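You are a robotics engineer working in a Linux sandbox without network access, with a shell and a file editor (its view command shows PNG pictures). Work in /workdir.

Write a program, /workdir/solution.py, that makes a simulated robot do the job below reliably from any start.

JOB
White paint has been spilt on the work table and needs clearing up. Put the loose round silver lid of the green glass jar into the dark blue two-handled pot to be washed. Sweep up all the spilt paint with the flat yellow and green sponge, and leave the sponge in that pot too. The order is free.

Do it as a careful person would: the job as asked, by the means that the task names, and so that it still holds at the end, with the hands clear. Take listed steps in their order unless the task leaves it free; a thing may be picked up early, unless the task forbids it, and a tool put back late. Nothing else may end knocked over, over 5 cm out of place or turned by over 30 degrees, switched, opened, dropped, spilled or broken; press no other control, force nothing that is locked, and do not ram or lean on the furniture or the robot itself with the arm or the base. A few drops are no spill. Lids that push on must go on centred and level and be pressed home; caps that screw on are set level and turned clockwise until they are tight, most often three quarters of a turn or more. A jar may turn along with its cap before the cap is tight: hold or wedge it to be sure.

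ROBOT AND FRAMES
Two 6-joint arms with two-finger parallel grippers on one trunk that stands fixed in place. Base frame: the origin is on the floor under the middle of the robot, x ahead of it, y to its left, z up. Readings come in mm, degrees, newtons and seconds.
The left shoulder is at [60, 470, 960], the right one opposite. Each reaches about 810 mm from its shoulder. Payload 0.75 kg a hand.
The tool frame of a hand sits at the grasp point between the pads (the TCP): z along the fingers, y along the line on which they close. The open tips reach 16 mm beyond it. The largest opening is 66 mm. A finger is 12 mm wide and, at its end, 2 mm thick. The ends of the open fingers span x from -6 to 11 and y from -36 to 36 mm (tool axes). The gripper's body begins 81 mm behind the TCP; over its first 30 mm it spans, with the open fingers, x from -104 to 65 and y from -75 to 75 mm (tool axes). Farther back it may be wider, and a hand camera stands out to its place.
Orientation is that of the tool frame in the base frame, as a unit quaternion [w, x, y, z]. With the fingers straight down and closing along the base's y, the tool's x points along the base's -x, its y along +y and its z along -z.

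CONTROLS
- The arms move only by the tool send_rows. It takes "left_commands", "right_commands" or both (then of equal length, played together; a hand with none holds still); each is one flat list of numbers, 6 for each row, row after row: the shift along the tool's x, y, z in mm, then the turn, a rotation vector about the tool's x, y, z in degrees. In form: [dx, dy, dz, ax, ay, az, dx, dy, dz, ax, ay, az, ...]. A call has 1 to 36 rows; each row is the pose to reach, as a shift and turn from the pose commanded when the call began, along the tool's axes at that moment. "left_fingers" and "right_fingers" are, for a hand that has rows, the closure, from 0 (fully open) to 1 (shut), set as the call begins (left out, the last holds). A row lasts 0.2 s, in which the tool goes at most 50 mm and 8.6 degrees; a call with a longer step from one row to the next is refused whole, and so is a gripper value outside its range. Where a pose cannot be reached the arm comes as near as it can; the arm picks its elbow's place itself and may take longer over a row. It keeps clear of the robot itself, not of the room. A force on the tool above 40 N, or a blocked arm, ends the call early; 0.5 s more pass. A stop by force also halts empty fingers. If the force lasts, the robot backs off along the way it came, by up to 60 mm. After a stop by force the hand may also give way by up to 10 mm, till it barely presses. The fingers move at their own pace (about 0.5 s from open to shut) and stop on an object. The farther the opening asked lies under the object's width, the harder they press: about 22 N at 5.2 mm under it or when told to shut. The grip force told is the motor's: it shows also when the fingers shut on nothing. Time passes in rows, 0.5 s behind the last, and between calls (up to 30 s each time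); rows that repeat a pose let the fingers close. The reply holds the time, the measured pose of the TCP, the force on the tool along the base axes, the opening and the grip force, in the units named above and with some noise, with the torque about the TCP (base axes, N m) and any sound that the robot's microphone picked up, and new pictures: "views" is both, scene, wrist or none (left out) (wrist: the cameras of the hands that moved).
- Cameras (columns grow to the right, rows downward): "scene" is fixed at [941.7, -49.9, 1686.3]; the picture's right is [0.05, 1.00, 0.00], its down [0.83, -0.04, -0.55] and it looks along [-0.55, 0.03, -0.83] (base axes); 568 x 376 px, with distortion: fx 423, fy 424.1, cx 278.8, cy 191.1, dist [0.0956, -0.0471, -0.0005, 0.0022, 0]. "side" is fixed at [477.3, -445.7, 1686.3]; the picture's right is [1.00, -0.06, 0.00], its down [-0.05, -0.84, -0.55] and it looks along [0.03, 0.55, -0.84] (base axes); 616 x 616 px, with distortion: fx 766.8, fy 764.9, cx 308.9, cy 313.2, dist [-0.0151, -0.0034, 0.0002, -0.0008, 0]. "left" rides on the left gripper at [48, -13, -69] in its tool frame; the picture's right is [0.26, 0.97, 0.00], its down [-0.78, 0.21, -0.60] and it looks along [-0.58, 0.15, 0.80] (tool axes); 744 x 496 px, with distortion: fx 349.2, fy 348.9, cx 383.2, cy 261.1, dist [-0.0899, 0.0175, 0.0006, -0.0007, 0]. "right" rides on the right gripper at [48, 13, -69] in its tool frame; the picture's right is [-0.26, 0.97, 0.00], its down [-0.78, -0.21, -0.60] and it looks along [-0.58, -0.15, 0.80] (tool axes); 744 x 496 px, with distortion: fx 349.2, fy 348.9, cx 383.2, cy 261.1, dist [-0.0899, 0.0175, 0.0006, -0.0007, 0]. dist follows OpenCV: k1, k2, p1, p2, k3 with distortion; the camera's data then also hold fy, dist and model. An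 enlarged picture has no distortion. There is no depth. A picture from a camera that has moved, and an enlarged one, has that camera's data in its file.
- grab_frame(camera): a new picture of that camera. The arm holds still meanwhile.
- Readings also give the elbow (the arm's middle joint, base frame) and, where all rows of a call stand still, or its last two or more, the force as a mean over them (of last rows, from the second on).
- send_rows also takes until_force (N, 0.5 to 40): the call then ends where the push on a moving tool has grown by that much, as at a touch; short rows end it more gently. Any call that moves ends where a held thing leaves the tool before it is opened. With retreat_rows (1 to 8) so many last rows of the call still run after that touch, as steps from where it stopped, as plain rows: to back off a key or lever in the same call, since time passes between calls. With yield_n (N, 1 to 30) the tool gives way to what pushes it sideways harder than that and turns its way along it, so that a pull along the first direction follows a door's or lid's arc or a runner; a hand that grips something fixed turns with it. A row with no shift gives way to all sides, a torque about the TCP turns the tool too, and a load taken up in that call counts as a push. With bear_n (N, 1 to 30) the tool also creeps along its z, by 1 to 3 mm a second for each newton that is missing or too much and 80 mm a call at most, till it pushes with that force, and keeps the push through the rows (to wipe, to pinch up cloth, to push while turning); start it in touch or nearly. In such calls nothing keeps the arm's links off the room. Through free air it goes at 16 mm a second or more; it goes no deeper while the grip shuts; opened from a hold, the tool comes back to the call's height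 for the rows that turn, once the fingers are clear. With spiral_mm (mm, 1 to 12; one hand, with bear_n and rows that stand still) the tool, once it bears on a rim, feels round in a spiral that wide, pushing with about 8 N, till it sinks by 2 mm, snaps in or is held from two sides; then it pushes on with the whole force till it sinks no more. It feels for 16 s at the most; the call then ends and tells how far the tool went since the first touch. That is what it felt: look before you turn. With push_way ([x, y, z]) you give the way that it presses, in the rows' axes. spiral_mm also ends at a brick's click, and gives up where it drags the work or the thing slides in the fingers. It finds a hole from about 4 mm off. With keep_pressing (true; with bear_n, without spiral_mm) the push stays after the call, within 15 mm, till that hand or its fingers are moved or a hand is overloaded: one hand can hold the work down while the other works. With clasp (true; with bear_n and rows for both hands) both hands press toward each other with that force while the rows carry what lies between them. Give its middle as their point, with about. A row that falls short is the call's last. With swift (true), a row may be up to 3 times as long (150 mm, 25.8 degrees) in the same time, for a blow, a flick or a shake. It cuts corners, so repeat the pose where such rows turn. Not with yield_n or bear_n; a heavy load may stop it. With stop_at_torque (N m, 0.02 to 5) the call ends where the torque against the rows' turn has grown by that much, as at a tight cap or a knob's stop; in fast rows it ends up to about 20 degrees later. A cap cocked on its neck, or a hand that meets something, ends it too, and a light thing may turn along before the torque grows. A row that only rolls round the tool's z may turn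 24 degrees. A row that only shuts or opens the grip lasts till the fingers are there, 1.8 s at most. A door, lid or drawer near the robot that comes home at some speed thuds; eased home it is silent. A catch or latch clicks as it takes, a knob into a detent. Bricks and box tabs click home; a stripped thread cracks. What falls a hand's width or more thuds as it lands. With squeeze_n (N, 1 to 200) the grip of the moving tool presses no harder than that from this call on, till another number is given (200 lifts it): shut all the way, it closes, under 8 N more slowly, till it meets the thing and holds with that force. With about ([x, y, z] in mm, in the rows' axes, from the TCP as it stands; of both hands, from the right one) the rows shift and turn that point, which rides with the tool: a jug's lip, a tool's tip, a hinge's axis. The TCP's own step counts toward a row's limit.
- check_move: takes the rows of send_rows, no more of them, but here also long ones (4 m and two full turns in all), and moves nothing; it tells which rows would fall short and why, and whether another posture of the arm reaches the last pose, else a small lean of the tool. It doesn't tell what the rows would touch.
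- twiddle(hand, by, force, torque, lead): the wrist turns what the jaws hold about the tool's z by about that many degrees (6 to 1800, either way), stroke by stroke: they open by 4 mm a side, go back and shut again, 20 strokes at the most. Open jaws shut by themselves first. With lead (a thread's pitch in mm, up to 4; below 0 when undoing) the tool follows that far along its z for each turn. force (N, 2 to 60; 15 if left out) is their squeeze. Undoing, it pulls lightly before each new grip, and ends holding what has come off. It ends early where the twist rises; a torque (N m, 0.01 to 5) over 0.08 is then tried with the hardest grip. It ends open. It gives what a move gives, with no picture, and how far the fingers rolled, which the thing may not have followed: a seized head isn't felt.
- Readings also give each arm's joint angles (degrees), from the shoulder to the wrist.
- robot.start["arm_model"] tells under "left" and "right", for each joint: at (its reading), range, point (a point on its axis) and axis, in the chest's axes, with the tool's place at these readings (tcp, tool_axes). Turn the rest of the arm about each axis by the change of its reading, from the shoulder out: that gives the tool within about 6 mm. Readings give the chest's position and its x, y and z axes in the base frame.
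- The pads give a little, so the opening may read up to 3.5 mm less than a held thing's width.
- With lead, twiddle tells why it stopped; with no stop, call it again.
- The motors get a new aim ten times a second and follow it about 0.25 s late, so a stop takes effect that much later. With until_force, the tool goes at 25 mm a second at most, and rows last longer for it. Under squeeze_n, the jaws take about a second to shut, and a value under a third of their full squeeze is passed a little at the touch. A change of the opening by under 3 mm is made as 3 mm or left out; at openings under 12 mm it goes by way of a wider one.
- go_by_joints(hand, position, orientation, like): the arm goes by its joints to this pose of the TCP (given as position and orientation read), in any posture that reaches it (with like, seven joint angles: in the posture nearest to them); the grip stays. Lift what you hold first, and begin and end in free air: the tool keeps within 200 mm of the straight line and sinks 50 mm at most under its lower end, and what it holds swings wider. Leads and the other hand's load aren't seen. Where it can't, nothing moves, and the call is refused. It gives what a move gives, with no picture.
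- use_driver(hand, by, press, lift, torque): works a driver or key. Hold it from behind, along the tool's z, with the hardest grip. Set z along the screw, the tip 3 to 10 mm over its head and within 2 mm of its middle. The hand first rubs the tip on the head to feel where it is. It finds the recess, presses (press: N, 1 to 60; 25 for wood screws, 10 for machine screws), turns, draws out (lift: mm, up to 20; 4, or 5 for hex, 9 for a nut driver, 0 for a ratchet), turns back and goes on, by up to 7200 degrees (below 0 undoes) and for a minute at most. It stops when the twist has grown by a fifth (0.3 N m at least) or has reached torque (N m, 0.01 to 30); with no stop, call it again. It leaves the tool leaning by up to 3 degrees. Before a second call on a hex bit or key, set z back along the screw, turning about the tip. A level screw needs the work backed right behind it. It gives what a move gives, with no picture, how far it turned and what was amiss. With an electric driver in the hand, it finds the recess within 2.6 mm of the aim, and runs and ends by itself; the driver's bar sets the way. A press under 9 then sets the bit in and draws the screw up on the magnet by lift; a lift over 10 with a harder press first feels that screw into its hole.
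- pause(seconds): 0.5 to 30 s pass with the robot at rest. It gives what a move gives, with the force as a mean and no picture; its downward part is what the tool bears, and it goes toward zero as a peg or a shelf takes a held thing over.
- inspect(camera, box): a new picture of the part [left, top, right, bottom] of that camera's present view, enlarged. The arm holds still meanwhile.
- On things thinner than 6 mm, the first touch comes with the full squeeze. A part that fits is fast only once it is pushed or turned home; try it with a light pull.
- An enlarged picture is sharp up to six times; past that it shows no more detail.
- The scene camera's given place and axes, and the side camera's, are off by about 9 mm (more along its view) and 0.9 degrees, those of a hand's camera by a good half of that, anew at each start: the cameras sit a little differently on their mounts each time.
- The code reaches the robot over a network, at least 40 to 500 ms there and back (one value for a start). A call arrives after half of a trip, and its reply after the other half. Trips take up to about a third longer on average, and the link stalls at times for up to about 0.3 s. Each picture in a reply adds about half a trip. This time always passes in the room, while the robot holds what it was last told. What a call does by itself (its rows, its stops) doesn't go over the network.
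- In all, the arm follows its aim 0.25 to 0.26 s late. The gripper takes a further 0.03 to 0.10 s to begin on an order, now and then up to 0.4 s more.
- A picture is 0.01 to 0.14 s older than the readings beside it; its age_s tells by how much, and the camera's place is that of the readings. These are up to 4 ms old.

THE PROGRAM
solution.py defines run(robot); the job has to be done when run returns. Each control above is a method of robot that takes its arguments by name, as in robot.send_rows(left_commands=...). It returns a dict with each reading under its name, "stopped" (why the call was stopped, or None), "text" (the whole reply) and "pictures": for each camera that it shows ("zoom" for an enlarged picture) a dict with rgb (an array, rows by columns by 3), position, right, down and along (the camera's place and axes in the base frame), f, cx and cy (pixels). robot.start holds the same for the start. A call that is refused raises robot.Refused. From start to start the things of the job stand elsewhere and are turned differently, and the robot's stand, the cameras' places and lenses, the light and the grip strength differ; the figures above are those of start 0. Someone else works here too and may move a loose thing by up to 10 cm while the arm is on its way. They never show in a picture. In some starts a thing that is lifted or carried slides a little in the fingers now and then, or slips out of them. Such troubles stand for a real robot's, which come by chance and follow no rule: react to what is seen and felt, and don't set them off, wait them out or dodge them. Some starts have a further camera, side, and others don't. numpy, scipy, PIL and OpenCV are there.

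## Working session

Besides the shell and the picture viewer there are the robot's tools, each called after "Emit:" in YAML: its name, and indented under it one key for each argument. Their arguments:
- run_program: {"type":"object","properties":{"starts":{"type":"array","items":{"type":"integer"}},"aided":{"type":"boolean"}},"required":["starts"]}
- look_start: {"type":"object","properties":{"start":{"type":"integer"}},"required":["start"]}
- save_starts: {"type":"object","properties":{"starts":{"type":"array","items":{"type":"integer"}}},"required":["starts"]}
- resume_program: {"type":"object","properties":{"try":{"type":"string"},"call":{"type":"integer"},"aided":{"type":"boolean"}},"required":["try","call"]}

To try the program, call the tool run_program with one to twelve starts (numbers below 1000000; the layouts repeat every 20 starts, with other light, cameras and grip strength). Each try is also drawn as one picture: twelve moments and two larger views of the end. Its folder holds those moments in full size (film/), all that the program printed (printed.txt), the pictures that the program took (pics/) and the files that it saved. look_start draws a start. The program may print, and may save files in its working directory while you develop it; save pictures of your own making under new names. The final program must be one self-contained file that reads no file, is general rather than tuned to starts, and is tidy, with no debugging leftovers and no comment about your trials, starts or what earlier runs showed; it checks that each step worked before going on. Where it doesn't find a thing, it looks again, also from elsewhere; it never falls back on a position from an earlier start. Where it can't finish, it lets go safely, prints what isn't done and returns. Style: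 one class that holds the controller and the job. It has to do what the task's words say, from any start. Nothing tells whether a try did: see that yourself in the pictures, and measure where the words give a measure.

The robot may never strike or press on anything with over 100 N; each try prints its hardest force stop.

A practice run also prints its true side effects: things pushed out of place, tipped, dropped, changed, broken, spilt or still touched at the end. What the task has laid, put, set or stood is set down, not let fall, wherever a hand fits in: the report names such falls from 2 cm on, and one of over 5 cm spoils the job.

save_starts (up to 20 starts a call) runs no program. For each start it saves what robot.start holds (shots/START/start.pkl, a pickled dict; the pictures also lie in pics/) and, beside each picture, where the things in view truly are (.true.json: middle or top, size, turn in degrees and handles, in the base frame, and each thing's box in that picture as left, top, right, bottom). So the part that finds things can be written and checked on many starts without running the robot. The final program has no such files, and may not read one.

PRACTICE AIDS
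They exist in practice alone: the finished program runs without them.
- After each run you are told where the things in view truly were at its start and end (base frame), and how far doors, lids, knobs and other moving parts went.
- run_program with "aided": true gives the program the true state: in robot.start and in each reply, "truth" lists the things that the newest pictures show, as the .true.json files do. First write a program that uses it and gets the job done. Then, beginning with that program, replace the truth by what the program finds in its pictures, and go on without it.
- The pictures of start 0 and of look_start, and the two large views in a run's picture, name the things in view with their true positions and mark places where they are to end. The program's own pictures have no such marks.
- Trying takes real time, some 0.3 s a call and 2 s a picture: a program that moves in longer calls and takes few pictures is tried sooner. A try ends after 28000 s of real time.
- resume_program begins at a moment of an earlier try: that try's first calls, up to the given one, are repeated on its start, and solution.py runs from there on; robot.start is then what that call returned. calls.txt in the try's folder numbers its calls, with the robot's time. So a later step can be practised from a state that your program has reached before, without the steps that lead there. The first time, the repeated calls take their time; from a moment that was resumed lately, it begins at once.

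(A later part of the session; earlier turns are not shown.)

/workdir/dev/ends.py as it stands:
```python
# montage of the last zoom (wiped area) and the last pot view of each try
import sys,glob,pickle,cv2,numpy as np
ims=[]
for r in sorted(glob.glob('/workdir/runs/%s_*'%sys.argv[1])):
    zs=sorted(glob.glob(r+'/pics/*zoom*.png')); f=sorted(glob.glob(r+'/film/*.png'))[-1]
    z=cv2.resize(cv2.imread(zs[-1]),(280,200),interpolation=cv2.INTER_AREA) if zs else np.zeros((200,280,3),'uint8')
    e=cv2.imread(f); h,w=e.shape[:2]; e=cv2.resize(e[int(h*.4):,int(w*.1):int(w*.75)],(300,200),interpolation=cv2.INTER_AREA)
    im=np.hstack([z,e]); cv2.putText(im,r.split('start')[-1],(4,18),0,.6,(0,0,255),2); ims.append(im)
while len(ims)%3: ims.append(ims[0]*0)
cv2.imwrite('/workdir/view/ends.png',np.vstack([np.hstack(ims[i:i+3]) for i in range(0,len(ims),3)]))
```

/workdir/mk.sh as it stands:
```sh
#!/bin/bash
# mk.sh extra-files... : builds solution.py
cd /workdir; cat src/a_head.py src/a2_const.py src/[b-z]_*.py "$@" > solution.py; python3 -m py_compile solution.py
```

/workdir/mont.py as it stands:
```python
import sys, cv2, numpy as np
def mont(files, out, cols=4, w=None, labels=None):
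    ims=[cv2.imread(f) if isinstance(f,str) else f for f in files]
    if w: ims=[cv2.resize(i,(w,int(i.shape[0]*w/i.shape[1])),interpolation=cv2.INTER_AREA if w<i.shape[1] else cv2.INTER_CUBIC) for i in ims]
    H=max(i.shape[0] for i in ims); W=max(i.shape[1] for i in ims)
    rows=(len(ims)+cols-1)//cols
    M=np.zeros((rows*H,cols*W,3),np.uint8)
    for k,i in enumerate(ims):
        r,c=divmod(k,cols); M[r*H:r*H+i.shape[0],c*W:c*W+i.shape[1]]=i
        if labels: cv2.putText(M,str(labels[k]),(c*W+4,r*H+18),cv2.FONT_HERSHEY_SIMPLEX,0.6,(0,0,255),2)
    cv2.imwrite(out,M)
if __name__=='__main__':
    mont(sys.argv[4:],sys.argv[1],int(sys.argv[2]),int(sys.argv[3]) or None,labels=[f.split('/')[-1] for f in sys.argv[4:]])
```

```bash
cd /workdir && head -70 runs/039_start110/dbg.txt | cut -c1-200; echo; head -95 runs/039_start238536/dbg.txt | cut -c1-200
```

```text
      match [616.   6.] 0 0.77
    4 l to [ 480.   62. 1065.  -45.   28.    0.] e [ 0.6  2.5 -7.1] 1.1 Fz -0.7 w 66.0 0.1
      match [628.   6.] 0 0.80
      fit v01 [631.1   7.2 960.    0.    0.    0. ] d [3.1 1.2 0. ] bias [-1.7  0.2 -0.7] q 0.93
      fit v01 [631.1   7.2 960.    0.    0.    0. ] d [3.1 1.2 0. ] bias [-1.7  0.2 -0.7] q 0.93
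   10 l to [ 559.  292. 1064.  -21.   14.    0.] e [ 0.7  0.  -0. ] 0.7 Fz -9.5 w 66.0 0.2
      match [652. 392.] 0 0.22
   14 l to [567. 209. 993. -29.  14.   0.] e [ 3.   2.  -1.9] 0.6 Fz -5.2 w 66.0 0.0
      fit v03 [588.8 181.  875.    0.    0.    0. ] d [-1.2 -1.   0. ] bias [-2.  -0.4 -0.8] q 1.00
way slide [631.1   7.2] [590.   32.2]
   17 l send 34 w 34.0 0.0
   22 l to [480.  19. 990. -98.  14.  26.] e [-1.  -0.4 -3.4] 0.7 Fz -5.8 w 34.0 0.1
      fit v04 [631.1   7.5 960.    0.    0.   -2. ] d [0.1 0.3 0. ] bias [-2.  -0.3 -1. ] q 0.86
      fit v04 [631.1   7.5 960.    0.    0.   -2. ] d [0.  0.3 0. ] bias [-2.  -0.3 -1. ] q 0.83
   25 l to [498.   6. 950. -98.  14.  26.] e [-1.6  0.6  1.1] 0.1 Fz -2.5 w 34.0 0.1
   27 l send 0 w 9.5 29.3
   30 l to [458.  33. 953. -98.  14.  26.] e [1.3 0.1 2.6] 0.8 Fz -0.9 w 9.5 29.0
   32 l send 34 w 34.5 0.1
   34 l to [ 439.   47. 1001.  -99.   14.   27.] e [-0.9  0.1 -0.4] 0.1 Fz 1.1 w 34.5 0.0
   36 l send 66 w 65.5 0.1
   40 l to [ 464.   78. 1070.  -46.   24.    0.] e [-2.   1.9 14.3] 1.6 Fz -12.8 w 65.5 0.0
      match [638.  12.] 0 0.83
      fit v05 [635.7  15.1 960.    0.    0.    0. ] d [-2.3  3.1  0. ] bias [-1.9  0.2 -0.7] q 1.00
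      fit v05 [635.7  15.1 960.    0.    0.    0. ] d [-2.3  3.1  0. ] bias [-1.9  0.2 -0.7] q 1.00
   44 l to [ 468.   99. 1117.  -44.   28.    0.] e [-0.8  0.4  2.4] 0.3 Fz -3.3 w 65.5 0.0
      match [638.  16.] 0 0.89
      fit v06 [636.1  15.3 960.    0.    0.    0. ] d [-1.9 -0.7  0. ] bias [-1.9  0.  -0.6] q 0.94
      fit v06 [636.1  15.3 960.    0.    0.    0. ] d [-1.9 -0.7  0. ] bias [-1.9  0.1 -0.6] q 0.94
TROUBLE Trouble: the pot has not followed the hand.
   46 l send 66 w 65.5 0.1
   48 l send 66 w 65.5 0.0
   49 r send 66 w 66.0 0.0
   50 r send 66 w 66.0 0.0
   53 l to [ 500.   68. 1064.  -44.   30.   -0.] e [1.8 1.3 0.7] 0.8 Fz -9.5 w 65.5 0.1
      match [634.  12.] 0 0.68
      fit v07 [636.9  14.6 960.    0.    0.    0. ] d [2.9 2.6 0. ] bias [-1.6  0.2 -0.8] q 0.96
      fit v07 [636.9  14.6 960.    0.    0.    0. ] d [2.9 2.6 0. ] bias [-1.6  0.2 -0.8] q 0.96
   58 l to [ 559.  292. 1064.  -21.   14.    0.] e [ 0.3  3.7 -4.7] 0.9 Fz -9.9 w 65.5 0.1
      match [652. 394.] 0 0.27
   62 l to [567. 211. 993. -28.  14.  -0.] e [ 0.5 -0.9 -0.4] 0.4 Fz -6.1 w 65.5 0.1
      fit v09 [588.7 181.  875.    0.    0.    0. ] d [-1.3 -1.   0. ] bias [-1.7 -0.4 -0.6] q 1.00
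way slide [636.9  14.6] [590.   32.2]
   65 l send 34 w 33.5 0.1
   70 l to [ 486.   31.  990. -100.   14.   26.] e [ 1.6  0.  -2.8] 0.7 Fz -5.6 w 33.5 0.0
      fit v10 [636.7  14.8 960.    0.    0.   -4. ] d [-0.2  0.2  0. ] bias [-1.6 -0.2 -0.8] q 0.78
      fit v10 [636.6  14.7 960.    0.    0.   -4. ] d [-0.2  0.1  0. ] bias [-1.6 -0.3 -0.8] q 0.80
   73 l to [ 504.   19.  950. -100.   14.   26.] e [-0.9 -2.3  1.7] 0.4 Fz -1.8 w 33.5 0.0
   75 l send 0 w 9.5 29.0
   78 l to [458.  29. 953. -98.  14.  26.] e [0.1 1.3 4.9] 0.7 Fz -1.2 w 9.5 28.8
   79 l send 34 w 34.5 0.1
   82 l to [ 438.   43. 1004.  -99.   15.   28.] e [2.3 0.2 1. ] 0.2 Fz 1.2 w 34.5 0.1
   84 l send 66 w 65.5 0.0
   88 l to [ 464.   78. 1070.  -46.   24.    0.] e [-5.2  1.8 11.9] 1.1 Fz -11.3 w 65.5 0.1
      match [588.  26.] 0 0.83
      fit v11 [585.4  27.3 960.    0.    0.    0. ] d [-2.6  1.3  0. ] bias [-1.5 -0.2 -0.4] q 0.93
      fit v11 [585.4  27.3 960.    0.    0.    0. ] d [-2.6  1.3  0. ] bias [-1.5 -0.2 -0.4] q 0.93
   93 l to [ 559.  292. 1064.  -21.   14.    0.] e [-0.3  1.9 -3.5] 0.8 Fz -10.8 w 65.5 0.0
      match [650. 390.] 0 0.22
   97 l to [565. 207. 993. -29.  14.   0.] e [1.2 1.6 1.2] 0.4 Fz -5.8 w 65.5 0.0
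      fit v13 [589.1 181.7 875.    0.    0.    0. ] d [ 1.1 -0.3  0. ] bias [-1.4 -0.2 -0.7] q 1.00
  101 l to [567. 194. 926. -29.  35.   0.] e [-1.7  0.6  2.5] 0.2 Fz -0.8 w 65.5 0.1
      fit v14 [589.5 181.6 875.    0.    0.    0. ] d [ 1.5 -0.4  0. ] bias [ 0.4 -0.3 -0.3] q 1.00
  104 l to [585. 184. 879. -29.  35.   0.] e [-0.2 -3.1 -0.1] 0.2 Fz 1.9 w 65.5 0.0
  106 l send 0 w 56.6 28.9
  108 l to [590. 180. 910. -29.  39.   0.] e [-0.  -0.8 -1. ] 0.4 Fz -5.2 w 56.6 29.4
way slide [585.4  27.3] [590.   97.2]
  112 l to [ 575.  300. 1053.  -20.   35.    0.] e [-1.6  0.6  0.2] 0.5 Fz -8.8 w 56.6 28.7
  116 r to [ 453.  -30. 1065.   49.   28.    0.] e [ 0.9 -0.3 -5.6] 0.8 Fz -7.8 w 66.0 0.1
      match [584.  22.] 0 0.79
      fit v15 [587.5  19.9 960.    0.    0.    0. ] d [ 3.5 -2.1  0. ] bias [-0.7 -0.1 -0.6] q 0.90

      match [644.  56.] 0 0.62
    8 l to [ 507.  104. 1068.  -41.   26.    0.] e [  0.8   1.8 -14.2] 1.7 Fz -11.2 w 66.0 0.1
      match [648.  78.] 0 0.95
      fit v01 [653.6  76.4 960.    0.    0.    0. ] d [ 5.6 -1.6  0. ] bias [ 0.  -0.1 -0.5] q 0.93
      fit v01 [653.6  76.4 960.    0.    0.    0. ] d [ 5.6 -1.6  0. ] bias [ 0.  -0.1 -0.5] q 0.93
   14 l to [ 552.  294. 1062.  -21.   14.    0.] e [ 1.6  1.3 -2.3] 0.4 Fz -11.6 w 66.0 0.1
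      match [630. 314.] 0 0.73
   18 l to [ 561.  262. 1010.  -24.   10.    0.] e [-0.5 -0.9 -3. ] 0.4 Fz -7.3 w 66.0 0.1
      fit v03 [588.8 231.6 875.    0.    0.    0. ] d [-3.2 -2.4  0. ] bias [-4.4 -1.4 -0.2] q 1.00
way slide [653.6  76.4] [590.   81.4]
   22 l send 34 w 34.0 0.1
   26 l to [510.  83. 993. -94.  14.  16.] e [ 2.7 -0.6 -0.9] 0.5 Fz -8.2 w 34.0 0.0
      fit v04 [664.9  76.4 960.    0.    0.    0. ] d [11.4 -0.   0. ] bias [ -4.5 -14.4   1.6] q 0.28
      fit v04 [647.6  77.  960.    0.    0.    0. ] d [-6.   0.6  0. ] bias [-4.4 -1.4 -0.2] q 0.10
TROUBLE Trouble: the pot is not where it was.
   30 l send 59 w 59.2 0.1
   32 l send 66 w 66.0 0.0
   34 r send 66 w 66.0 0.0
   36 r send 66 w 66.0 0.0
   40 l to [ 513.  125. 1064.  -39.   26.   -0.] e [ 0.  -3.  -2.1] 0.7 Fz -6.6 w 66.0 0.0
      match [690. 106.] 0 0.85
      fit v05 [697.8 112.  960.    0.    0.    0. ] d [7.8 6.  0. ] bias [-0.9 -0.  -0.4] q 0.92
      fit v05 [697.8 112.  960.    0.    0.    0. ] d [7.8 6.  0. ] bias [-0.9 -0.  -0.4] q 0.92
   44 l to [ 515.  183. 1116.  -34.   26.    0.] e [-0.2  1.   5. ] 0.9 Fz 9.2 w 66.0 0.1
      match [700. 112.] 0 0.89
      fit v06 [700.5 113.7 960.    0.    0.    0. ] d [0.5 1.7 0. ] bias [-2.1  0.5 -1.1] q 0.86
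      fit v06 [700.5 113.7 960.    0.    0.    0. ] d [0.5 1.7 0. ] bias [-2.2  0.5 -1.1] q 0.85
   48 l to [ 552.  294. 1062.  -21.   14.    0.] e [ 0.1 -0.2 -3.8] 0.6 Fz -11.7 w 66.0 0.0
      match [630. 316.] 0 0.74
   52 l to [ 561.  264. 1010.  -24.   10.   -0.] e [ 1.7  3.  -1.4] 0.3 Fz -7.6 w 66.0 0.1
      fit v08 [590.8 232.  875.    0.    0.    0. ] d [-1.2 -4.   0. ] bias [-5.8 -1.1 -1.3] q 1.00
way slide [700.5 113.7] [598.   76.4]
   56 l send 34 w 34.0 0.0
   61 l to [553. 125. 991. -97.  14.  21.] e [-0.3 -0.4 -1.2] 0.8 Fz -5.8 w 34.0 0.1
      fit v09 [695.6 111.5 960.    0.    0.   -2. ] d [-4.9 -2.3  0. ] bias [-5.7 -1.1 -1.8] q 1.00
      fit v09 [695.6 111.5 960.    0.    0.   -2. ] d [-4.9 -2.3  0. ] bias [-5.7 -1.1 -1.8] q 1.00
   65 l to [568. 113. 951. -97.  14.  21.] e [-0.2 -1.6  0.2] 0.3 Fz -3.8 w 34.0 0.0
   66 l send 0 w 9.6 33.3
   70 l send None w 0.0 25.1 stopped in row 11 (left hand): the held thing left the tool; the commanded pose is now the measured one
   73 l to [466.  74. 952. -97.  14.  21.] e [-0.3 -0.9  0. ] 0.4 Fz 0.4 w 0.0 25.7
   76 l send 25 w 24.8 0.1
   78 l to [450.  85. 998. -97.  15.  21.] e [-3.   2.5  7.9] 0.7 Fz -3.9 w 24.8 0.1
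   80 l send 66 w 66.0 0.1
   84 l to [ 469.  120. 1070.  -42.   20.    0.] e [-0.6  0.6 -1.7] 0.4 Fz -12.2 w 66.0 0.0
      match [668.  94.] 0 0.81
      fit v10 [665.8  98.9 960.    0.    0.    0. ] d [-2.2  4.9  0. ] bias [ 0.9 -0.9  0.3] q 0.90
      fit v10 [665.6  99.  960.    0.    0.    0. ] d [-2.4  5.   0. ] bias [ 0.4 -0.8  0.3] q 0.90
   88 l to [ 491.  170. 1120.  -36.   24.    0.] e [-1.1  1.8 -2. ] 0.7 Fz 1.2 w 66.0 0.0
      match [666.  96.] 0 0.94
      fit v11 [667.3  97.9 960.    0.    0.    0. ] d [1.3 1.9 0. ] bias [ 0.7 -0.8  0.3] q 0.89
      fit v11 [667.2  97.9 960.    0.    0.    0. ] d [1.2 1.9 0. ] bias [ 0.7 -0.8  0.3] q 0.89
TROUBLE Trouble: the pot has not followed the hand.
   91 l send 66 w 66.0 0.1
   93 l send 66 w 66.0 0.0
   94 r send 66 w 66.0 0.1
   96 r send 66 w 66.0 0.1
   99 l to [ 528.  143. 1067.  -36.   24.   -0.] e [ 0.3  0.6 -2.1] 0.2 Fz -8.1 w 66.0 0.0
      match [666.  94.] 0 0.92
      fit v12 [668.3  97.7 960.    0.    0.    0. ] d [2.3 3.7 0. ] bias [-1.   0.4 -0.8] q 0.93
      fit v12 [668.3  97.7 960.    0.    0.    0. ] d [2.3 3.7 0. ] bias [-1.   0.4 -0.8] q 0.93
  104 l to [ 552.  294. 1062.  -21.   14.    0.] e [ 0.1 -1.9 -3. ] 0.3 Fz -7.2 w 66.0 0.0
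      match [630. 316.] 0 0.74
  107 l to [ 561.  264. 1010.  -24.   10.   -0.] e [ 2.4  0.1 -0.9] 0.1 Fz -10.0 w 66.0 0.0
      fit v14 [589.2 232.1 875.    0.    0.    0. ] d [-2.8 -1.9  0. ] bias [-4.  -1.  -0.3] q 1.00
way slide [668.3  97.7] [590.   76.4]
  111 l send 34 w 34.0 0.1
  116 l to [525. 109. 993. -96.  14.  16.] e [-1.  -0.6 -2.6] 0.5 Fz -5.3 w 34.0 0.0
      fit v15 [664.3  97.1 960.    0.    0.   -2. ] d [-4.  -0.6  0. ] bias [-3.9 -1.  -1.6] q 0.98
      fit v15 [664.3  97.1 960.    0.    0.   -2. ] d [-4.  -0.6  0. ] bias [-3.9 -1.  -1.6] q 0.98
  120 l to [535.  97. 951. -96.  14.  16.] e [ 1.  -1.4 -0.9] 0.4 Fz 0.3 w 34.0 0.0
  121 l send 0 w 9.6 32.8
  125 l to [459.  74. 950. -96.  15.  16.] e [ 2.2  1.6 -0.3] 0.1 Fz -0.9 w 9.6 33.0
  127 l send 35 w 34.4 0.1
  130 l to [448.  87. 998. -97.  15.  17.] e [-0.8 -0.4  2.1] 0.3 Fz -7.2 w 34.4 0.0
  131 l send 66 w 66.0 0.0
  136 l to [ 464.  117. 1072.  -42.   18.    0.] e [-0.2 -0.6 -1.5] 0.3 Fz -12.6 w 66.0 0.0
      match [592.  74.] 0 0.80
      fit v16 [587.2  75.8 960.    0.    0.    0. ] d [-4.8  1.8  0. ] bias [ 1.2 -0.9  0.8] q 0.95
      fit v16 [587.2  75.8 960.    0.    0.    0. ] d [-4.8  1.8  0. ] bias [ 1.2 -0.9  0.8] q 0.95
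  141 l to [ 559.  291. 1065.  -21.   12.    0.] e [-2.5  1.1 -3.2] 1.1 Fz -6.8 w 66.0 0.0
      match [624. 312.] 0 0.74
  145 l to [ 558.  258. 1010.  -24.   10.    0.] e [ 1.3  1.1 -3.4] 0.6 Fz 7.5 w 66.0 0.0
      fit v18 [587.9 231.9 875.    0.    0.    0. ] d [-0.1 -0.1  0. ] bias [-3.4 -1.2  0.3] q 1.00
  150 l to [556. 234. 921.  -4.  45.   0.] e [ 0.9 -0.3  4.3] 0.9 Fz 3.7 w 66.0 0.1
      fit v19 [588.6 231.9 875.    0.    0.    0. ] d [0.6 1.9 0. ] bias [-1.3  0.6  1.1] q 1.00
  155 l to [581. 232. 878.  -4.  45.   0.] e [ 0.  -0.4 -2.3] 0.5 Fz 5.0 w 66.0 0.0
  156 l to [581. 232. 878.  -4.  45.   0.] e [ 0.9 -0.7  2.9] 0.6 Fz -7.3 w 66.0 0.1
  158 l send 0 w 56.0 33.4
  160 l to [586. 231. 912.  -2.  48.  -2.] e [ 0.8  0.7 10. ] 1.0 Fz -6.9 w 56.0 32.5
  164 l to [ 555.  100. 1050.  -37.   40.   -0.] e [-1.3 -1.  -2.2] 0.3 Fz -5.2 w 56.0 32.4
      fit v20 [586.3  72.2 960.    0.    0.    0. ] d [-0.9 -3.6  0. ] bias [2.5 0.6 1.1] q 0.82
      fit v20 [586.3  72.2 960.    0.    0.    0. ] d [-0.9 -3.6  0. ] bias [2.5 0.6 1.1] q 0.82
release lid [632.5  84.4 882.2] 865.0 reach 572 D 658
  172 l to [628.  82. 911. -49.  36.  23.] e [ 0.  -1.5  0.2] 0.2 Fz 2.1 w 55.6 31.7
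  175 l to [627.  83. 896. -49.  35.  23.] e [ 0.6 -0.7  0.5] 0.4 Fz 2.7 w 55.6 31.7
```

```bash
cd /workdir && python3 mont.py view/a.png 3 620 runs/039_start110/v0[1-7].jpg runs/039_start238536/v0[89].jpg; cat runs/039_start110/printed.txt | cut -c1-300 | head -40
```

```text
Trouble: the pot has not followed the hand.
The job is done.
```

```bash
cd /workdir && ./mk.sh && awk 'length>120' solution.py; grep -n "open(\|pickle\|truth\|dbg\|imwrite" solution.py; python3 -m pyflakes solution.py 2>/dev/null; python3 -m pycodestyle --max-line-length=120 solution.py 2>/dev/null | head; wc -l solution.py; tail -12 solution.py; cp solution.py dev/final_candidate_1.py; ls runs | sed 's/.*start//' | sort -un | tr '\n' ' '
```

```text
1230 solution.py
                 'the lid is not let go': partial(self.set_aside, 'left'),
                 'the paint is not all swept up': self.clear_up_paint,
                 'the sponge is not in the pot': self.put_sponge_in_pot,
                 'the sponge is not let go': partial(self.set_aside, 'left'),
                 'the pot is not back in its place': self.put_pot_back,
                 'the hands are not clear of the work': self.withdraw}
        lacks = [lack for lack, step in steps.items() if not self.attempt(step)]
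        print(f'Not done: {"; ".join(lacks)}.' if lacks else 'The job is done.')


def run(robot):
    PaintCleaner(robot).do_job()
0 3 5 7 9 13 14 16 17 20 21 22 23 24 25 26 27 28 29 30 31 32 33 34 35 36 38 40 41 42 43 44 45 46 47 50 54 57 59 63 64 65 66 67 68 69 70 71 100 101 102 103 104 105 106 107 108 109 110 111 112 113 114 115 116 117 118 119 201 322 445 566 687 808 929 1052 1173 4520 7730 15210 23340 31901 48123 52768 60454 77716 83509 99967 128506 135240 147419 170500 218763 219687 238536 281347 304884 310768 329657 392828 401849 410778 417391 481920 501815 529014 573041 592930 636475 664182 683011 692932 741958 755263 774120 846344 853619 865207 937425 956393 962130 
```

Emit:
run_program:
  starts: [283140,374261,465382,556403,647524,738645,829766,910887,101908,192029,283150,374271]
  aided: false

```text
start 283140: the program ran to its end; ended at 359 s after 129 calls; force stops 0; side effects: none; picture: runs/040_start283140/film.png
truly, at the start (base frame, mm): jar lid middle [590.0, 180.0, 867.0], turned 90.0 degrees; enamel dye pot middle [611.0, 17.0, 910.0], turned 174.0 degrees; sponge middle [600.0, -140.0, 876.0]
truly, at the end (base frame, mm): jar lid middle [634.0, -29.0, 871.0], turned 96.0 degrees; enamel dye pot middle [610.0, 24.0, 910.0], turned 173.0 degrees; sponge middle [619.0, 53.0, 896.0]; pigment jar middle [714.0, 214.0, 914.0], turned 19.0 degrees; coat button middle [800.0, -335.0, 862.0], turned 142.0 degrees; coat button middle [800.0, -370.0, 862.0], turned 56.0 degrees; badge blank middle [810.0, -220.0, 863.0], turned -90.0 degrees; plywood hang tag middle [800.0, 179.0, 862.0], turned -101.0 degrees; coat button middle [835.0, -335.0, 862.0], turned -48.0 degrees; coat button middle [835.0, -370.0,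 862.0], turned 165.0 degrees; plywood hang tag middle [850.0, 209.0, 862.0], turned -79.0 degrees; embossing folder middle [840.0, 420.0, 862.0], turned 90.0 degrees; badge blank middle [840.0, -145.0, 863.0], turned -90.0 degrees; badge blank middle [810.0, -70.0, 863.0], turned -90.0 degrees; plywood hang tag middle [900.0, 239.0, 862.0], turned -75.0 degrees; leather fob middle [800.0, -550.0, 863.0], turned 90.0 degrees
truly, parts that move: badge press ram slides from 0 (shut) to 42 (open) mm: -0 at the start, -0 to -0 on the way, -0 at the end
The job is done.

start 374261: the program ran to its end; ended at 440 s after 159 calls; force stops 2, the hardest at 40 N; side effects: none; picture: runs/040_start374261/film.png
truly, at the start (base frame, mm): jar lid middle [590.0, 230.0, 867.0], turned 90.0 degrees; enamel dye pot middle [655.0, 70.0, 910.0], turned -180.0 degrees; sponge middle [632.0, -85.0, 876.0]
truly, at the end (base frame, mm): jar lid middle [749.0, 77.0, 871.0], turned 88.0 degrees; enamel dye pot middle [717.0, 120.0, 910.0], turned -179.0 degrees; sponge middle [717.0, 120.0, 906.0]; pigment jar middle [757.0, 335.0, 914.0], turned -41.0 degrees; coat button middle [800.0, -285.0, 862.0], turned 142.0 degrees; coat button middle [800.0, -320.0, 862.0], turned 56.0 degrees; plywood hang tag middle [800.0, 229.0, 862.0], turned -101.0 degrees; coat button middle [835.0, -285.0, 862.0], turned -48.0 degrees; coat button middle [835.0, -320.0, 862.0], turned 165.0 degrees; badge blank middle [810.0, -170.0, 863.0], turned -90.0 degrees; plywood hang tag middle [850.0, 259.0, 862.0], turned -79.0 degrees; leather fob middle [800.0, -500.0, 863.0], turned 90.0 degrees; embossing folder middle [840.0, 470.0, 862.0], turned 90.0 degrees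; leather fob middle [845.0, -480.0, 863.0], turned 87.0 degrees; plywood hang tag middle [900.0, 289.0, 862.0], turned -75.0 degrees; badge blank middle [840.0, -95.0, 863.0], turned -90.0 degrees
truly, parts that move: badge press ram slides from 0 (shut) to 42 (open) mm: -0 at the start, -0 to -0 on the way, -0 at the end; snap press ram slides from 0 (shut) to 42 (open) mm: -0 at the start, -0 to -0 on the way, -0 at the end
Trouble: the pot is not where it was.
The job is done.

start 465382: the program ran to its end; ended at 363 s after 127 calls; force stops 0; side effects: none; picture: runs/040_start465382/film.png
truly, at the start (base frame, mm): jar lid middle [590.0, 230.0, 867.0], turned 90.0 degrees; enamel dye pot middle [643.0, 54.0, 910.0], turned 1.0 degrees; sponge middle [600.0, -90.0, 876.0]
truly, at the end (base frame, mm): jar lid middle [691.0, 58.0, 871.0], turned 76.0 degrees; enamel dye pot middle [641.0, 55.0, 910.0], turned 1.0 degrees; sponge middle [645.0, 33.0, 896.0]; pigment jar middle [687.0, 413.0, 914.0], turned -90.0 degrees; coat button middle [800.0, -285.0, 862.0], turned 142.0 degrees; coat button middle [800.0, -320.0, 862.0], turned 56.0 degrees; plywood hang tag middle [800.0, 229.0, 862.0], turned -101.0 degrees; coat button middle [835.0, -285.0, 862.0], turned -48.0 degrees; coat button middle [835.0, -320.0, 862.0], turned 165.0 degrees; badge blank middle [810.0, -170.0, 863.0], turned -90.0 degrees; plywood hang tag middle [850.0, 259.0, 862.0], turned -79.0 degrees; leather fob middle [800.0, -500.0, 863.0], turned 90.0 degrees; embossing folder middle [840.0, 470.0, 862.0], turned 90.0 degrees; plywood hang tag middle [900.0, 289.0, 862.0], turned -75.0 degrees; leather fob middle [845.0, -480.0, 863.0], turned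 87.0 degrees; badge blank middle [840.0, -95.0, 863.0], turned -90.0 degrees
truly, parts that move: hole punch ram slides from 0 (shut) to 42 (open) mm: -0 at the start, -0 to -0 on the way, -0 at the end; hole punch lever turns from 0 (shut) to 43 (open) degrees: -0 at the start, -0 to -0 on the way, -0 at the end; badge press ram slides from 0 (shut) to 42 (open) mm: -0 at the start, -0 to -0 on the way, -0 at the end
The job is done.

start 556403: the program ran to its end; ended at 317 s after 114 calls; force stops 0; side effects: none; picture: runs/040_start556403/film.png
truly, at the start (base frame, mm): jar lid middle [590.0, 280.0, 867.0], turned 90.0 degrees; enamel dye pot middle [655.0, 120.0, 910.0], turned -180.0 degrees; sponge middle [586.0, -32.0, 876.0]
truly, at the end (base frame, mm): jar lid middle [665.0, 75.0, 871.0], turned 78.0 degrees; enamel dye pot middle [650.0, 119.0, 910.0], turned 177.0 degrees; sponge middle [669.0, 125.0, 897.0]; pigment jar middle [691.0, 316.0, 914.0], turned 164.0 degrees; plywood hang tag middle [800.0, 279.0, 862.0], turned -101.0 degrees; coat button middle [800.0, -270.0, 862.0], turned 56.0 degrees; coat button middle [800.0, -235.0, 862.0], turned 142.0 degrees; coat button middle [835.0, -270.0, 862.0], turned 165.0 degrees; coat button middle [835.0, -235.0, 862.0], turned -48.0 degrees; plywood hang tag middle [850.0, 309.0, 862.0], turned -79.0 degrees; leather fob middle [800.0, -450.0, 863.0], turned 90.0 degrees; badge blank middle [810.0, -120.0, 863.0], turned -90.0 degrees; leather fob middle [845.0, -430.0, 863.0], turned 87.0 degrees; plywood hang tag middle [900.0, 339.0, 862.0], turned -75.0 degrees; leather fob middle [890.0, -410.0, 863.0], turned 101.0 degrees; embossing folder middle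 [840.0, 520.0, 862.0], turned 90.0 degrees
truly, parts that move: snap press ram slides from 0 (shut) to 42 (open) mm: -0 at the start, -0 to -0 on the way, -0 at the end
The job is done.

start 647524: the program ran to its end; ended at 339 s after 126 calls; force stops 0; side effects: none; picture: runs/040_start647524/film.png
truly, at the start (base frame, mm): jar lid middle [590.0, 230.0, 867.0], turned 90.0 degrees; enamel dye pot middle [636.0, 70.0, 910.0], turned 2.0 degrees; sponge middle [600.0, -90.0, 876.0]
truly, at the end (base frame, mm): jar lid middle [657.0, 13.0, 871.0], turned 69.0 degrees; enamel dye pot middle [632.0, 65.0, 910.0], turned -1.0 degrees; sponge middle [655.0, 65.0, 896.0]; pigment jar middle [740.0, 355.0, 914.0], turned 76.0 degrees; coat button middle [800.0, -285.0, 862.0], turned 142.0 degrees; coat button middle [800.0, -320.0, 862.0], turned 56.0 degrees; plywood hang tag middle [800.0, 229.0, 862.0], turned -101.0 degrees; coat button middle [835.0, -285.0, 862.0], turned -48.0 degrees; coat button middle [835.0, -320.0, 862.0], turned 165.0 degrees; badge blank middle [810.0, -170.0, 863.0], turned -90.0 degrees; plywood hang tag middle [850.0, 259.0, 862.0], turned -79.0 degrees; leather fob middle [800.0, -500.0, 863.0], turned 90.0 degrees; embossing folder middle [840.0, 470.0, 862.0], turned 90.0 degrees; leather fob middle [845.0, -480.0, 863.0], turned 87.0 degrees; plywood hang tag middle [900.0, 289.0, 862.0], turned -75.0 degrees; badge blank middle [840.0, -95.0, 863.0], turned -90.0 degrees
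The job is done.

start 738645: the program ran to its end; ended at 370 s after 128 calls; force stops 0; side effects: none; picture: runs/040_start738645/film.png
truly, at the start (base frame, mm): jar lid middle [590.0, 230.0, 867.0], turned 90.0 degrees; enamel dye pot middle [655.0, 70.0, 910.0], turned -180.0 degrees; sponge middle [600.0, -90.0, 876.0]
truly, at the end (base frame, mm): jar lid middle [668.0, 15.0, 871.0], turned 90.0 degrees; enamel dye pot middle [651.0, 67.0, 910.0], turned 178.0 degrees; sponge middle [670.0, 74.0, 897.0]; pigment jar middle [722.0, 470.0, 914.0], turned -10.0 degrees; coat button middle [800.0, -285.0, 862.0], turned 142.0 degrees; coat button middle [800.0, -320.0, 862.0], turned 56.0 degrees; plywood hang tag middle [800.0, 229.0, 862.0], turned -101.0 degrees; coat button middle [835.0, -285.0, 862.0], turned -48.0 degrees; coat button middle [835.0, -320.0, 862.0], turned 165.0 degrees; badge blank middle [810.0, -170.0, 863.0], turned -90.0 degrees; plywood hang tag middle [850.0, 259.0, 862.0], turned -79.0 degrees; leather fob middle [800.0, -500.0, 863.0], turned 90.0 degrees; embossing folder middle [840.0, 470.0, 862.0], turned 90.0 degrees; leather fob middle [845.0, -480.0, 863.0], turned 87.0 degrees; plywood hang tag middle [900.0, 289.0, 862.0], turned -75.0 degrees; badge blank middle [840.0, -95.0, 863.0], turned -90.0 degrees
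truly, parts that move: badge press ram slides from 0 (shut) to 42 (open) mm: -0 at the start, -0 to -0 on the way, -0 at the end
The job is done.

start 829766: the program ran to its end; ended at 385 s after 132 calls; force stops 0; side effects: none; picture: runs/040_start829766/film.png
truly, at the start (base frame, mm): jar lid middle [590.0, 230.0, 867.0], turned 90.0 degrees; enamel dye pot middle [655.0, 70.0, 910.0], turned -180.0 degrees; sponge middle [638.0, -85.0, 876.0]
truly, at the end (base frame, mm): jar lid middle [697.0, 69.0, 871.0], turned 70.0 degrees; enamel dye pot middle [647.0, 64.0, 910.0], turned 179.0 degrees; sponge middle [647.0, 47.0, 897.0]; pigment jar middle [604.0, 450.0, 914.0], turned -80.0 degrees; coat button middle [800.0, -285.0, 862.0], turned 142.0 degrees; coat button middle [800.0, -320.0, 862.0], turned 56.0 degrees; plywood hang tag middle [800.0, 229.0, 862.0], turned -101.0 degrees; coat button middle [835.0, -285.0, 862.0], turned -48.0 degrees; coat button middle [835.0, -320.0, 862.0], turned 165.0 degrees; badge blank middle [810.0, -170.0, 863.0], turned -90.0 degrees; plywood hang tag middle [850.0, 259.0, 862.0], turned -79.0 degrees; leather fob middle [800.0, -500.0, 863.0], turned 90.0 degrees; embossing folder middle [840.0, 470.0, 862.0], turned 90.0 degrees; leather fob middle [845.0, -480.0, 863.0], turned 87.0 degrees; plywood hang tag middle [900.0, 289.0, 862.0], turned -75.0 degrees; badge blank middle [840.0, -95.0, 863.0], turned -90.0 degrees
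truly, parts that move: hole punch ram slides from 0 (shut) to 42 (open) mm: -0 at the start, -0 to -0 on the way, -0 at the end; hole punch lever turns from 0 (shut) to 43 (open) degrees: -0 at the start, -0 to -0 on the way, -0 at the end; badge press ram slides from 0 (shut) to 42 (open) mm: -0 at the start, -0 to -0 on the way, -0 at the end
The job is done.

start 910887: the program ran to its end; ended at 394 s after 127 calls; force stops 0; side effects: none; picture: runs/040_start910887/film.png
truly, at the start (base frame, mm): jar lid middle [590.0, 230.0, 867.0], turned 90.0 degrees; enamel dye pot middle [682.0, 67.0, 910.0], turned -178.0 degrees; sponge middle [600.0, -90.0, 876.0]
truly, at the end (base frame, mm): jar lid middle [730.0, 71.0, 871.0], turned 81.0 degrees; enamel dye pot middle [683.0, 64.0, 910.0], turned -180.0 degrees; sponge middle [688.0, 45.0, 896.0]; pigment jar middle [693.0, 395.0, 914.0], turned 125.0 degrees; coat button middle [800.0, -285.0, 862.0], turned 142.0 degrees; coat button middle [800.0, -320.0, 862.0], turned 56.0 degrees; plywood hang tag middle [800.0, 229.0, 862.0], turned -101.0 degrees; coat button middle [835.0, -285.0, 862.0], turned -48.0 degrees; coat button middle [835.0, -320.0, 862.0], turned 165.0 degrees; badge blank middle [810.0, -170.0, 863.0], turned -90.0 degrees; plywood hang tag middle [850.0, 259.0, 862.0], turned -79.0 degrees; leather fob middle [800.0, -500.0, 863.0], turned 90.0 degrees; embossing folder middle [840.0, 470.0, 862.0], turned 90.0 degrees; plywood hang tag middle [900.0, 289.0, 862.0], turned -75.0 degrees; leather fob middle [845.0, -480.0, 863.0], turned 87.0 degrees; badge blank middle [840.0, -95.0, 863.0], turned -90.0 degrees
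truly, parts that move: hole punch lever turns from 0 (shut) to 43 (open) degrees: -0 at the start, -0 to -0 on the way, -0 at the end
The job is done.

start 101908: the program ran to its end; ended at 355 s after 129 calls; force stops 0; side effects: none; picture: runs/040_start101908/film.png
truly, at the start (base frame, mm): jar lid middle [590.0, 230.0, 867.0], turned 90.0 degrees; enamel dye pot middle [639.0, 71.0, 910.0], turned -174.0 degrees; sponge middle [600.0, -90.0, 876.0]
truly, at the end (base frame, mm): jar lid middle [665.0, 26.0, 871.0], turned 76.0 degrees; enamel dye pot middle [633.0, 68.0, 910.0], turned -177.0 degrees; sponge middle [656.0, 81.0, 896.0]; pigment jar middle [624.0, 331.0, 914.0], turned 86.0 degrees; coat button middle [800.0, -285.0, 862.0], turned 142.0 degrees; coat button middle [800.0, -320.0, 862.0], turned 56.0 degrees; plywood hang tag middle [800.0, 229.0, 862.0], turned -101.0 degrees; coat button middle [835.0, -285.0, 862.0], turned -48.0 degrees; coat button middle [835.0, -320.0, 862.0], turned 165.0 degrees; badge blank middle [810.0, -170.0, 863.0], turned -90.0 degrees; plywood hang tag middle [850.0, 259.0, 862.0], turned -79.0 degrees; leather fob middle [800.0, -500.0, 863.0], turned 90.0 degrees; embossing folder middle [840.0, 470.0, 862.0], turned 90.0 degrees; leather fob middle [845.0, -480.0, 863.0], turned 87.0 degrees; plywood hang tag middle [900.0, 289.0, 862.0], turned -75.0 degrees; badge blank middle [840.0, -95.0, 863.0], turned -90.0 degrees
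The job is done.

start 192029: the program ran to its end; ended at 372 s after 126 calls; force stops 0; side effects: none; picture: runs/040_start192029/film.png
truly, at the start (base frame, mm): jar lid middle [590.0, 230.0, 867.0], turned 90.0 degrees; enamel dye pot middle [655.0, 70.0, 910.0], turned -180.0 degrees; sponge middle [642.0, -82.0, 876.0]
truly, at the end (base frame, mm): jar lid middle [700.0, 77.0, 871.0], turned 72.0 degrees; enamel dye pot middle [651.0, 72.0, 910.0], turned 180.0 degrees; sponge middle [653.0, 49.0, 897.0]; pigment jar middle [717.0, 352.0, 914.0], turned -158.0 degrees; coat button middle [800.0, -285.0, 862.0], turned 142.0 degrees; coat button middle [800.0, -320.0, 862.0], turned 56.0 degrees; plywood hang tag middle [800.0, 229.0, 862.0], turned -101.0 degrees; coat button middle [835.0, -285.0, 862.0], turned -48.0 degrees; coat button middle [835.0, -320.0, 862.0], turned 165.0 degrees; badge blank middle [810.0, -170.0, 863.0], turned -90.0 degrees; plywood hang tag middle [850.0, 259.0, 862.0], turned -79.0 degrees; leather fob middle [800.0, -500.0, 863.0], turned 90.0 degrees; embossing folder middle [840.0, 470.0, 862.0], turned 90.0 degrees; plywood hang tag middle [900.0, 289.0, 862.0], turned -75.0 degrees; leather fob middle [845.0, -480.0, 863.0], turned 87.0 degrees; badge blank middle [840.0, -95.0, 863.0], turned -90.0 degrees
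truly, parts that move: hole punch ram slides from 0 (shut) to 42 (open) mm: -0 at the start, -0 to -0 on the way, -0 at the end; hole punch lever turns from 0 (shut) to 43 (open) degrees: -0 at the start, -0 to -0 on the way, -0 at the end; badge press ram slides from 0 (shut) to 42 (open) mm: -0 at the start, -0 to -0 on the way, -0 at the end
The job is done.

start 283150: the program ran to its end; ended at 378 s after 132 calls; force stops 0; side effects: none; picture: runs/040_start283150/film.png
truly, at the start (base frame, mm): jar lid middle [590.0, 180.0, 867.0], turned 90.0 degrees; enamel dye pot middle [634.0, 4.0, 910.0], turned 0.0 degrees; sponge middle [641.0, -144.0, 876.0]
truly, at the end (base frame, mm): jar lid middle [672.0, 37.0, 871.0], turned 99.0 degrees; enamel dye pot middle [630.0, 16.0, 910.0], turned 4.0 degrees; sponge middle [630.0, 4.0, 897.0]; pigment jar middle [698.0, 431.0, 914.0], turned 109.0 degrees; coat button middle [800.0, -335.0, 862.0], turned 142.0 degrees; coat button middle [800.0, -370.0, 862.0], turned 56.0 degrees; badge blank middle [810.0, -220.0, 863.0], turned -90.0 degrees; plywood hang tag middle [800.0, 179.0, 862.0], turned -101.0 degrees; coat button middle [835.0, -335.0, 862.0], turned -48.0 degrees; coat button middle [835.0, -370.0, 862.0], turned 165.0 degrees; plywood hang tag middle [850.0, 209.0, 862.0], turned -79.0 degrees; embossing folder middle [840.0, 420.0, 862.0], turned 90.0 degrees; badge blank middle [840.0, -145.0, 863.0], turned -90.0 degrees; badge blank middle [810.0, -70.0, 863.0], turned -90.0 degrees; plywood hang tag middle [900.0, 239.0, 862.0], turned -75.0 degrees; leather fob middle [800.0, -550.0, 863.0], turned 90.0 degrees
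truly, parts that move: badge press ram slides from 0 (shut) to 42 (open) mm: -0 at the start, -0 to -0 on the way, -0 at the end
The job is done.

start 374271: the program ran to its end; ended at 412 s after 137 calls; force stops 0; side effects: none; picture: runs/040_start374271/film.png
truly, at the start (base frame, mm): jar lid middle [590.0, 230.0, 867.0], turned 90.0 degrees; enamel dye pot middle [655.0, 70.0, 910.0], turned -180.0 degrees; sponge middle [600.0, -90.0, 876.0]
truly, at the end (base frame, mm): jar lid middle [701.0, 77.0, 871.0], turned 84.0 degrees; enamel dye pot middle [648.0, 71.0, 910.0], turned 179.0 degrees; sponge middle [631.0, 36.0, 880.0]; pigment jar middle [682.0, 437.0, 914.0], turned -67.0 degrees; coat button middle [800.0, -285.0, 862.0], turned 142.0 degrees; coat button middle [800.0, -320.0, 862.0], turned 56.0 degrees; plywood hang tag middle [800.0, 229.0, 862.0], turned -101.0 degrees; coat button middle [835.0, -285.0, 862.0], turned -48.0 degrees; coat button middle [835.0, -320.0, 862.0], turned 165.0 degrees; badge blank middle [810.0, -170.0, 863.0], turned -90.0 degrees; plywood hang tag middle [850.0, 259.0, 862.0], turned -79.0 degrees; leather fob middle [800.0, -500.0, 863.0], turned 90.0 degrees; embossing folder middle [840.0, 470.0, 862.0], turned 90.0 degrees; leather fob middle [845.0, -480.0, 863.0], turned 87.0 degrees; plywood hang tag middle [900.0, 289.0, 862.0], turned -75.0 degrees; badge blank middle [840.0, -95.0, 863.0], turned -90.0 degrees
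truly, parts that move: hole punch ram slides from 0 (shut) to 42 (open) mm: -0 at the start, -0 to -0 on the way, -0 at the end; hole punch lever turns from 0 (shut) to 43 (open) degrees: -0 at the start, -0 to -0 on the way, -0 at the end
The job is done.
```

```bash
cd /workdir && python3 dev/ends.py 040; grep -n -i "stop\|force" runs/040_start374261/calls.txt | head; head -5 runs/040_start374261/calls.txt | cut -c1-300; ls runs/040_start374261 runs/040_start374261/pics | head -60
```

```text
1 0.2 s grab_frame
2 4.8 s send_rows
3 5.7 s send_rows
4 10.3 s send_rows
5 11.3 s send_rows
runs/040_start374261:
calls.txt
film
film.png
pics
printed.txt
solution.py

runs/040_start374261/pics:
000_left.json
000_left.png
000_right.json
000_right.png
000_scene.json
000_scene.png
000_side.json
000_side.png
001_scene.json
001_scene.png
003_left.json
003_left.png
006_left.json
006_left.png
009_left.json
009_left.png
013_left.json
013_left.png
022_left.json
022_left.png
024_left.json
024_left.png
027_left.json
027_left.png
030_left.json
030_left.png
034_left.json
034_left.png
045_left.json
045_left.png
048_left.json
048_left.png
051_left.json
051_left.png
054_left.json
054_left.png
062_right.json
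062_right.png
067_right.json
067_right.png
077_right.json
077_right.png
081_left.json
081_left.png
090_left.json
090_left.png
092_right.json
092_right.png
095_right.json
095_right.png
097_right.json
```

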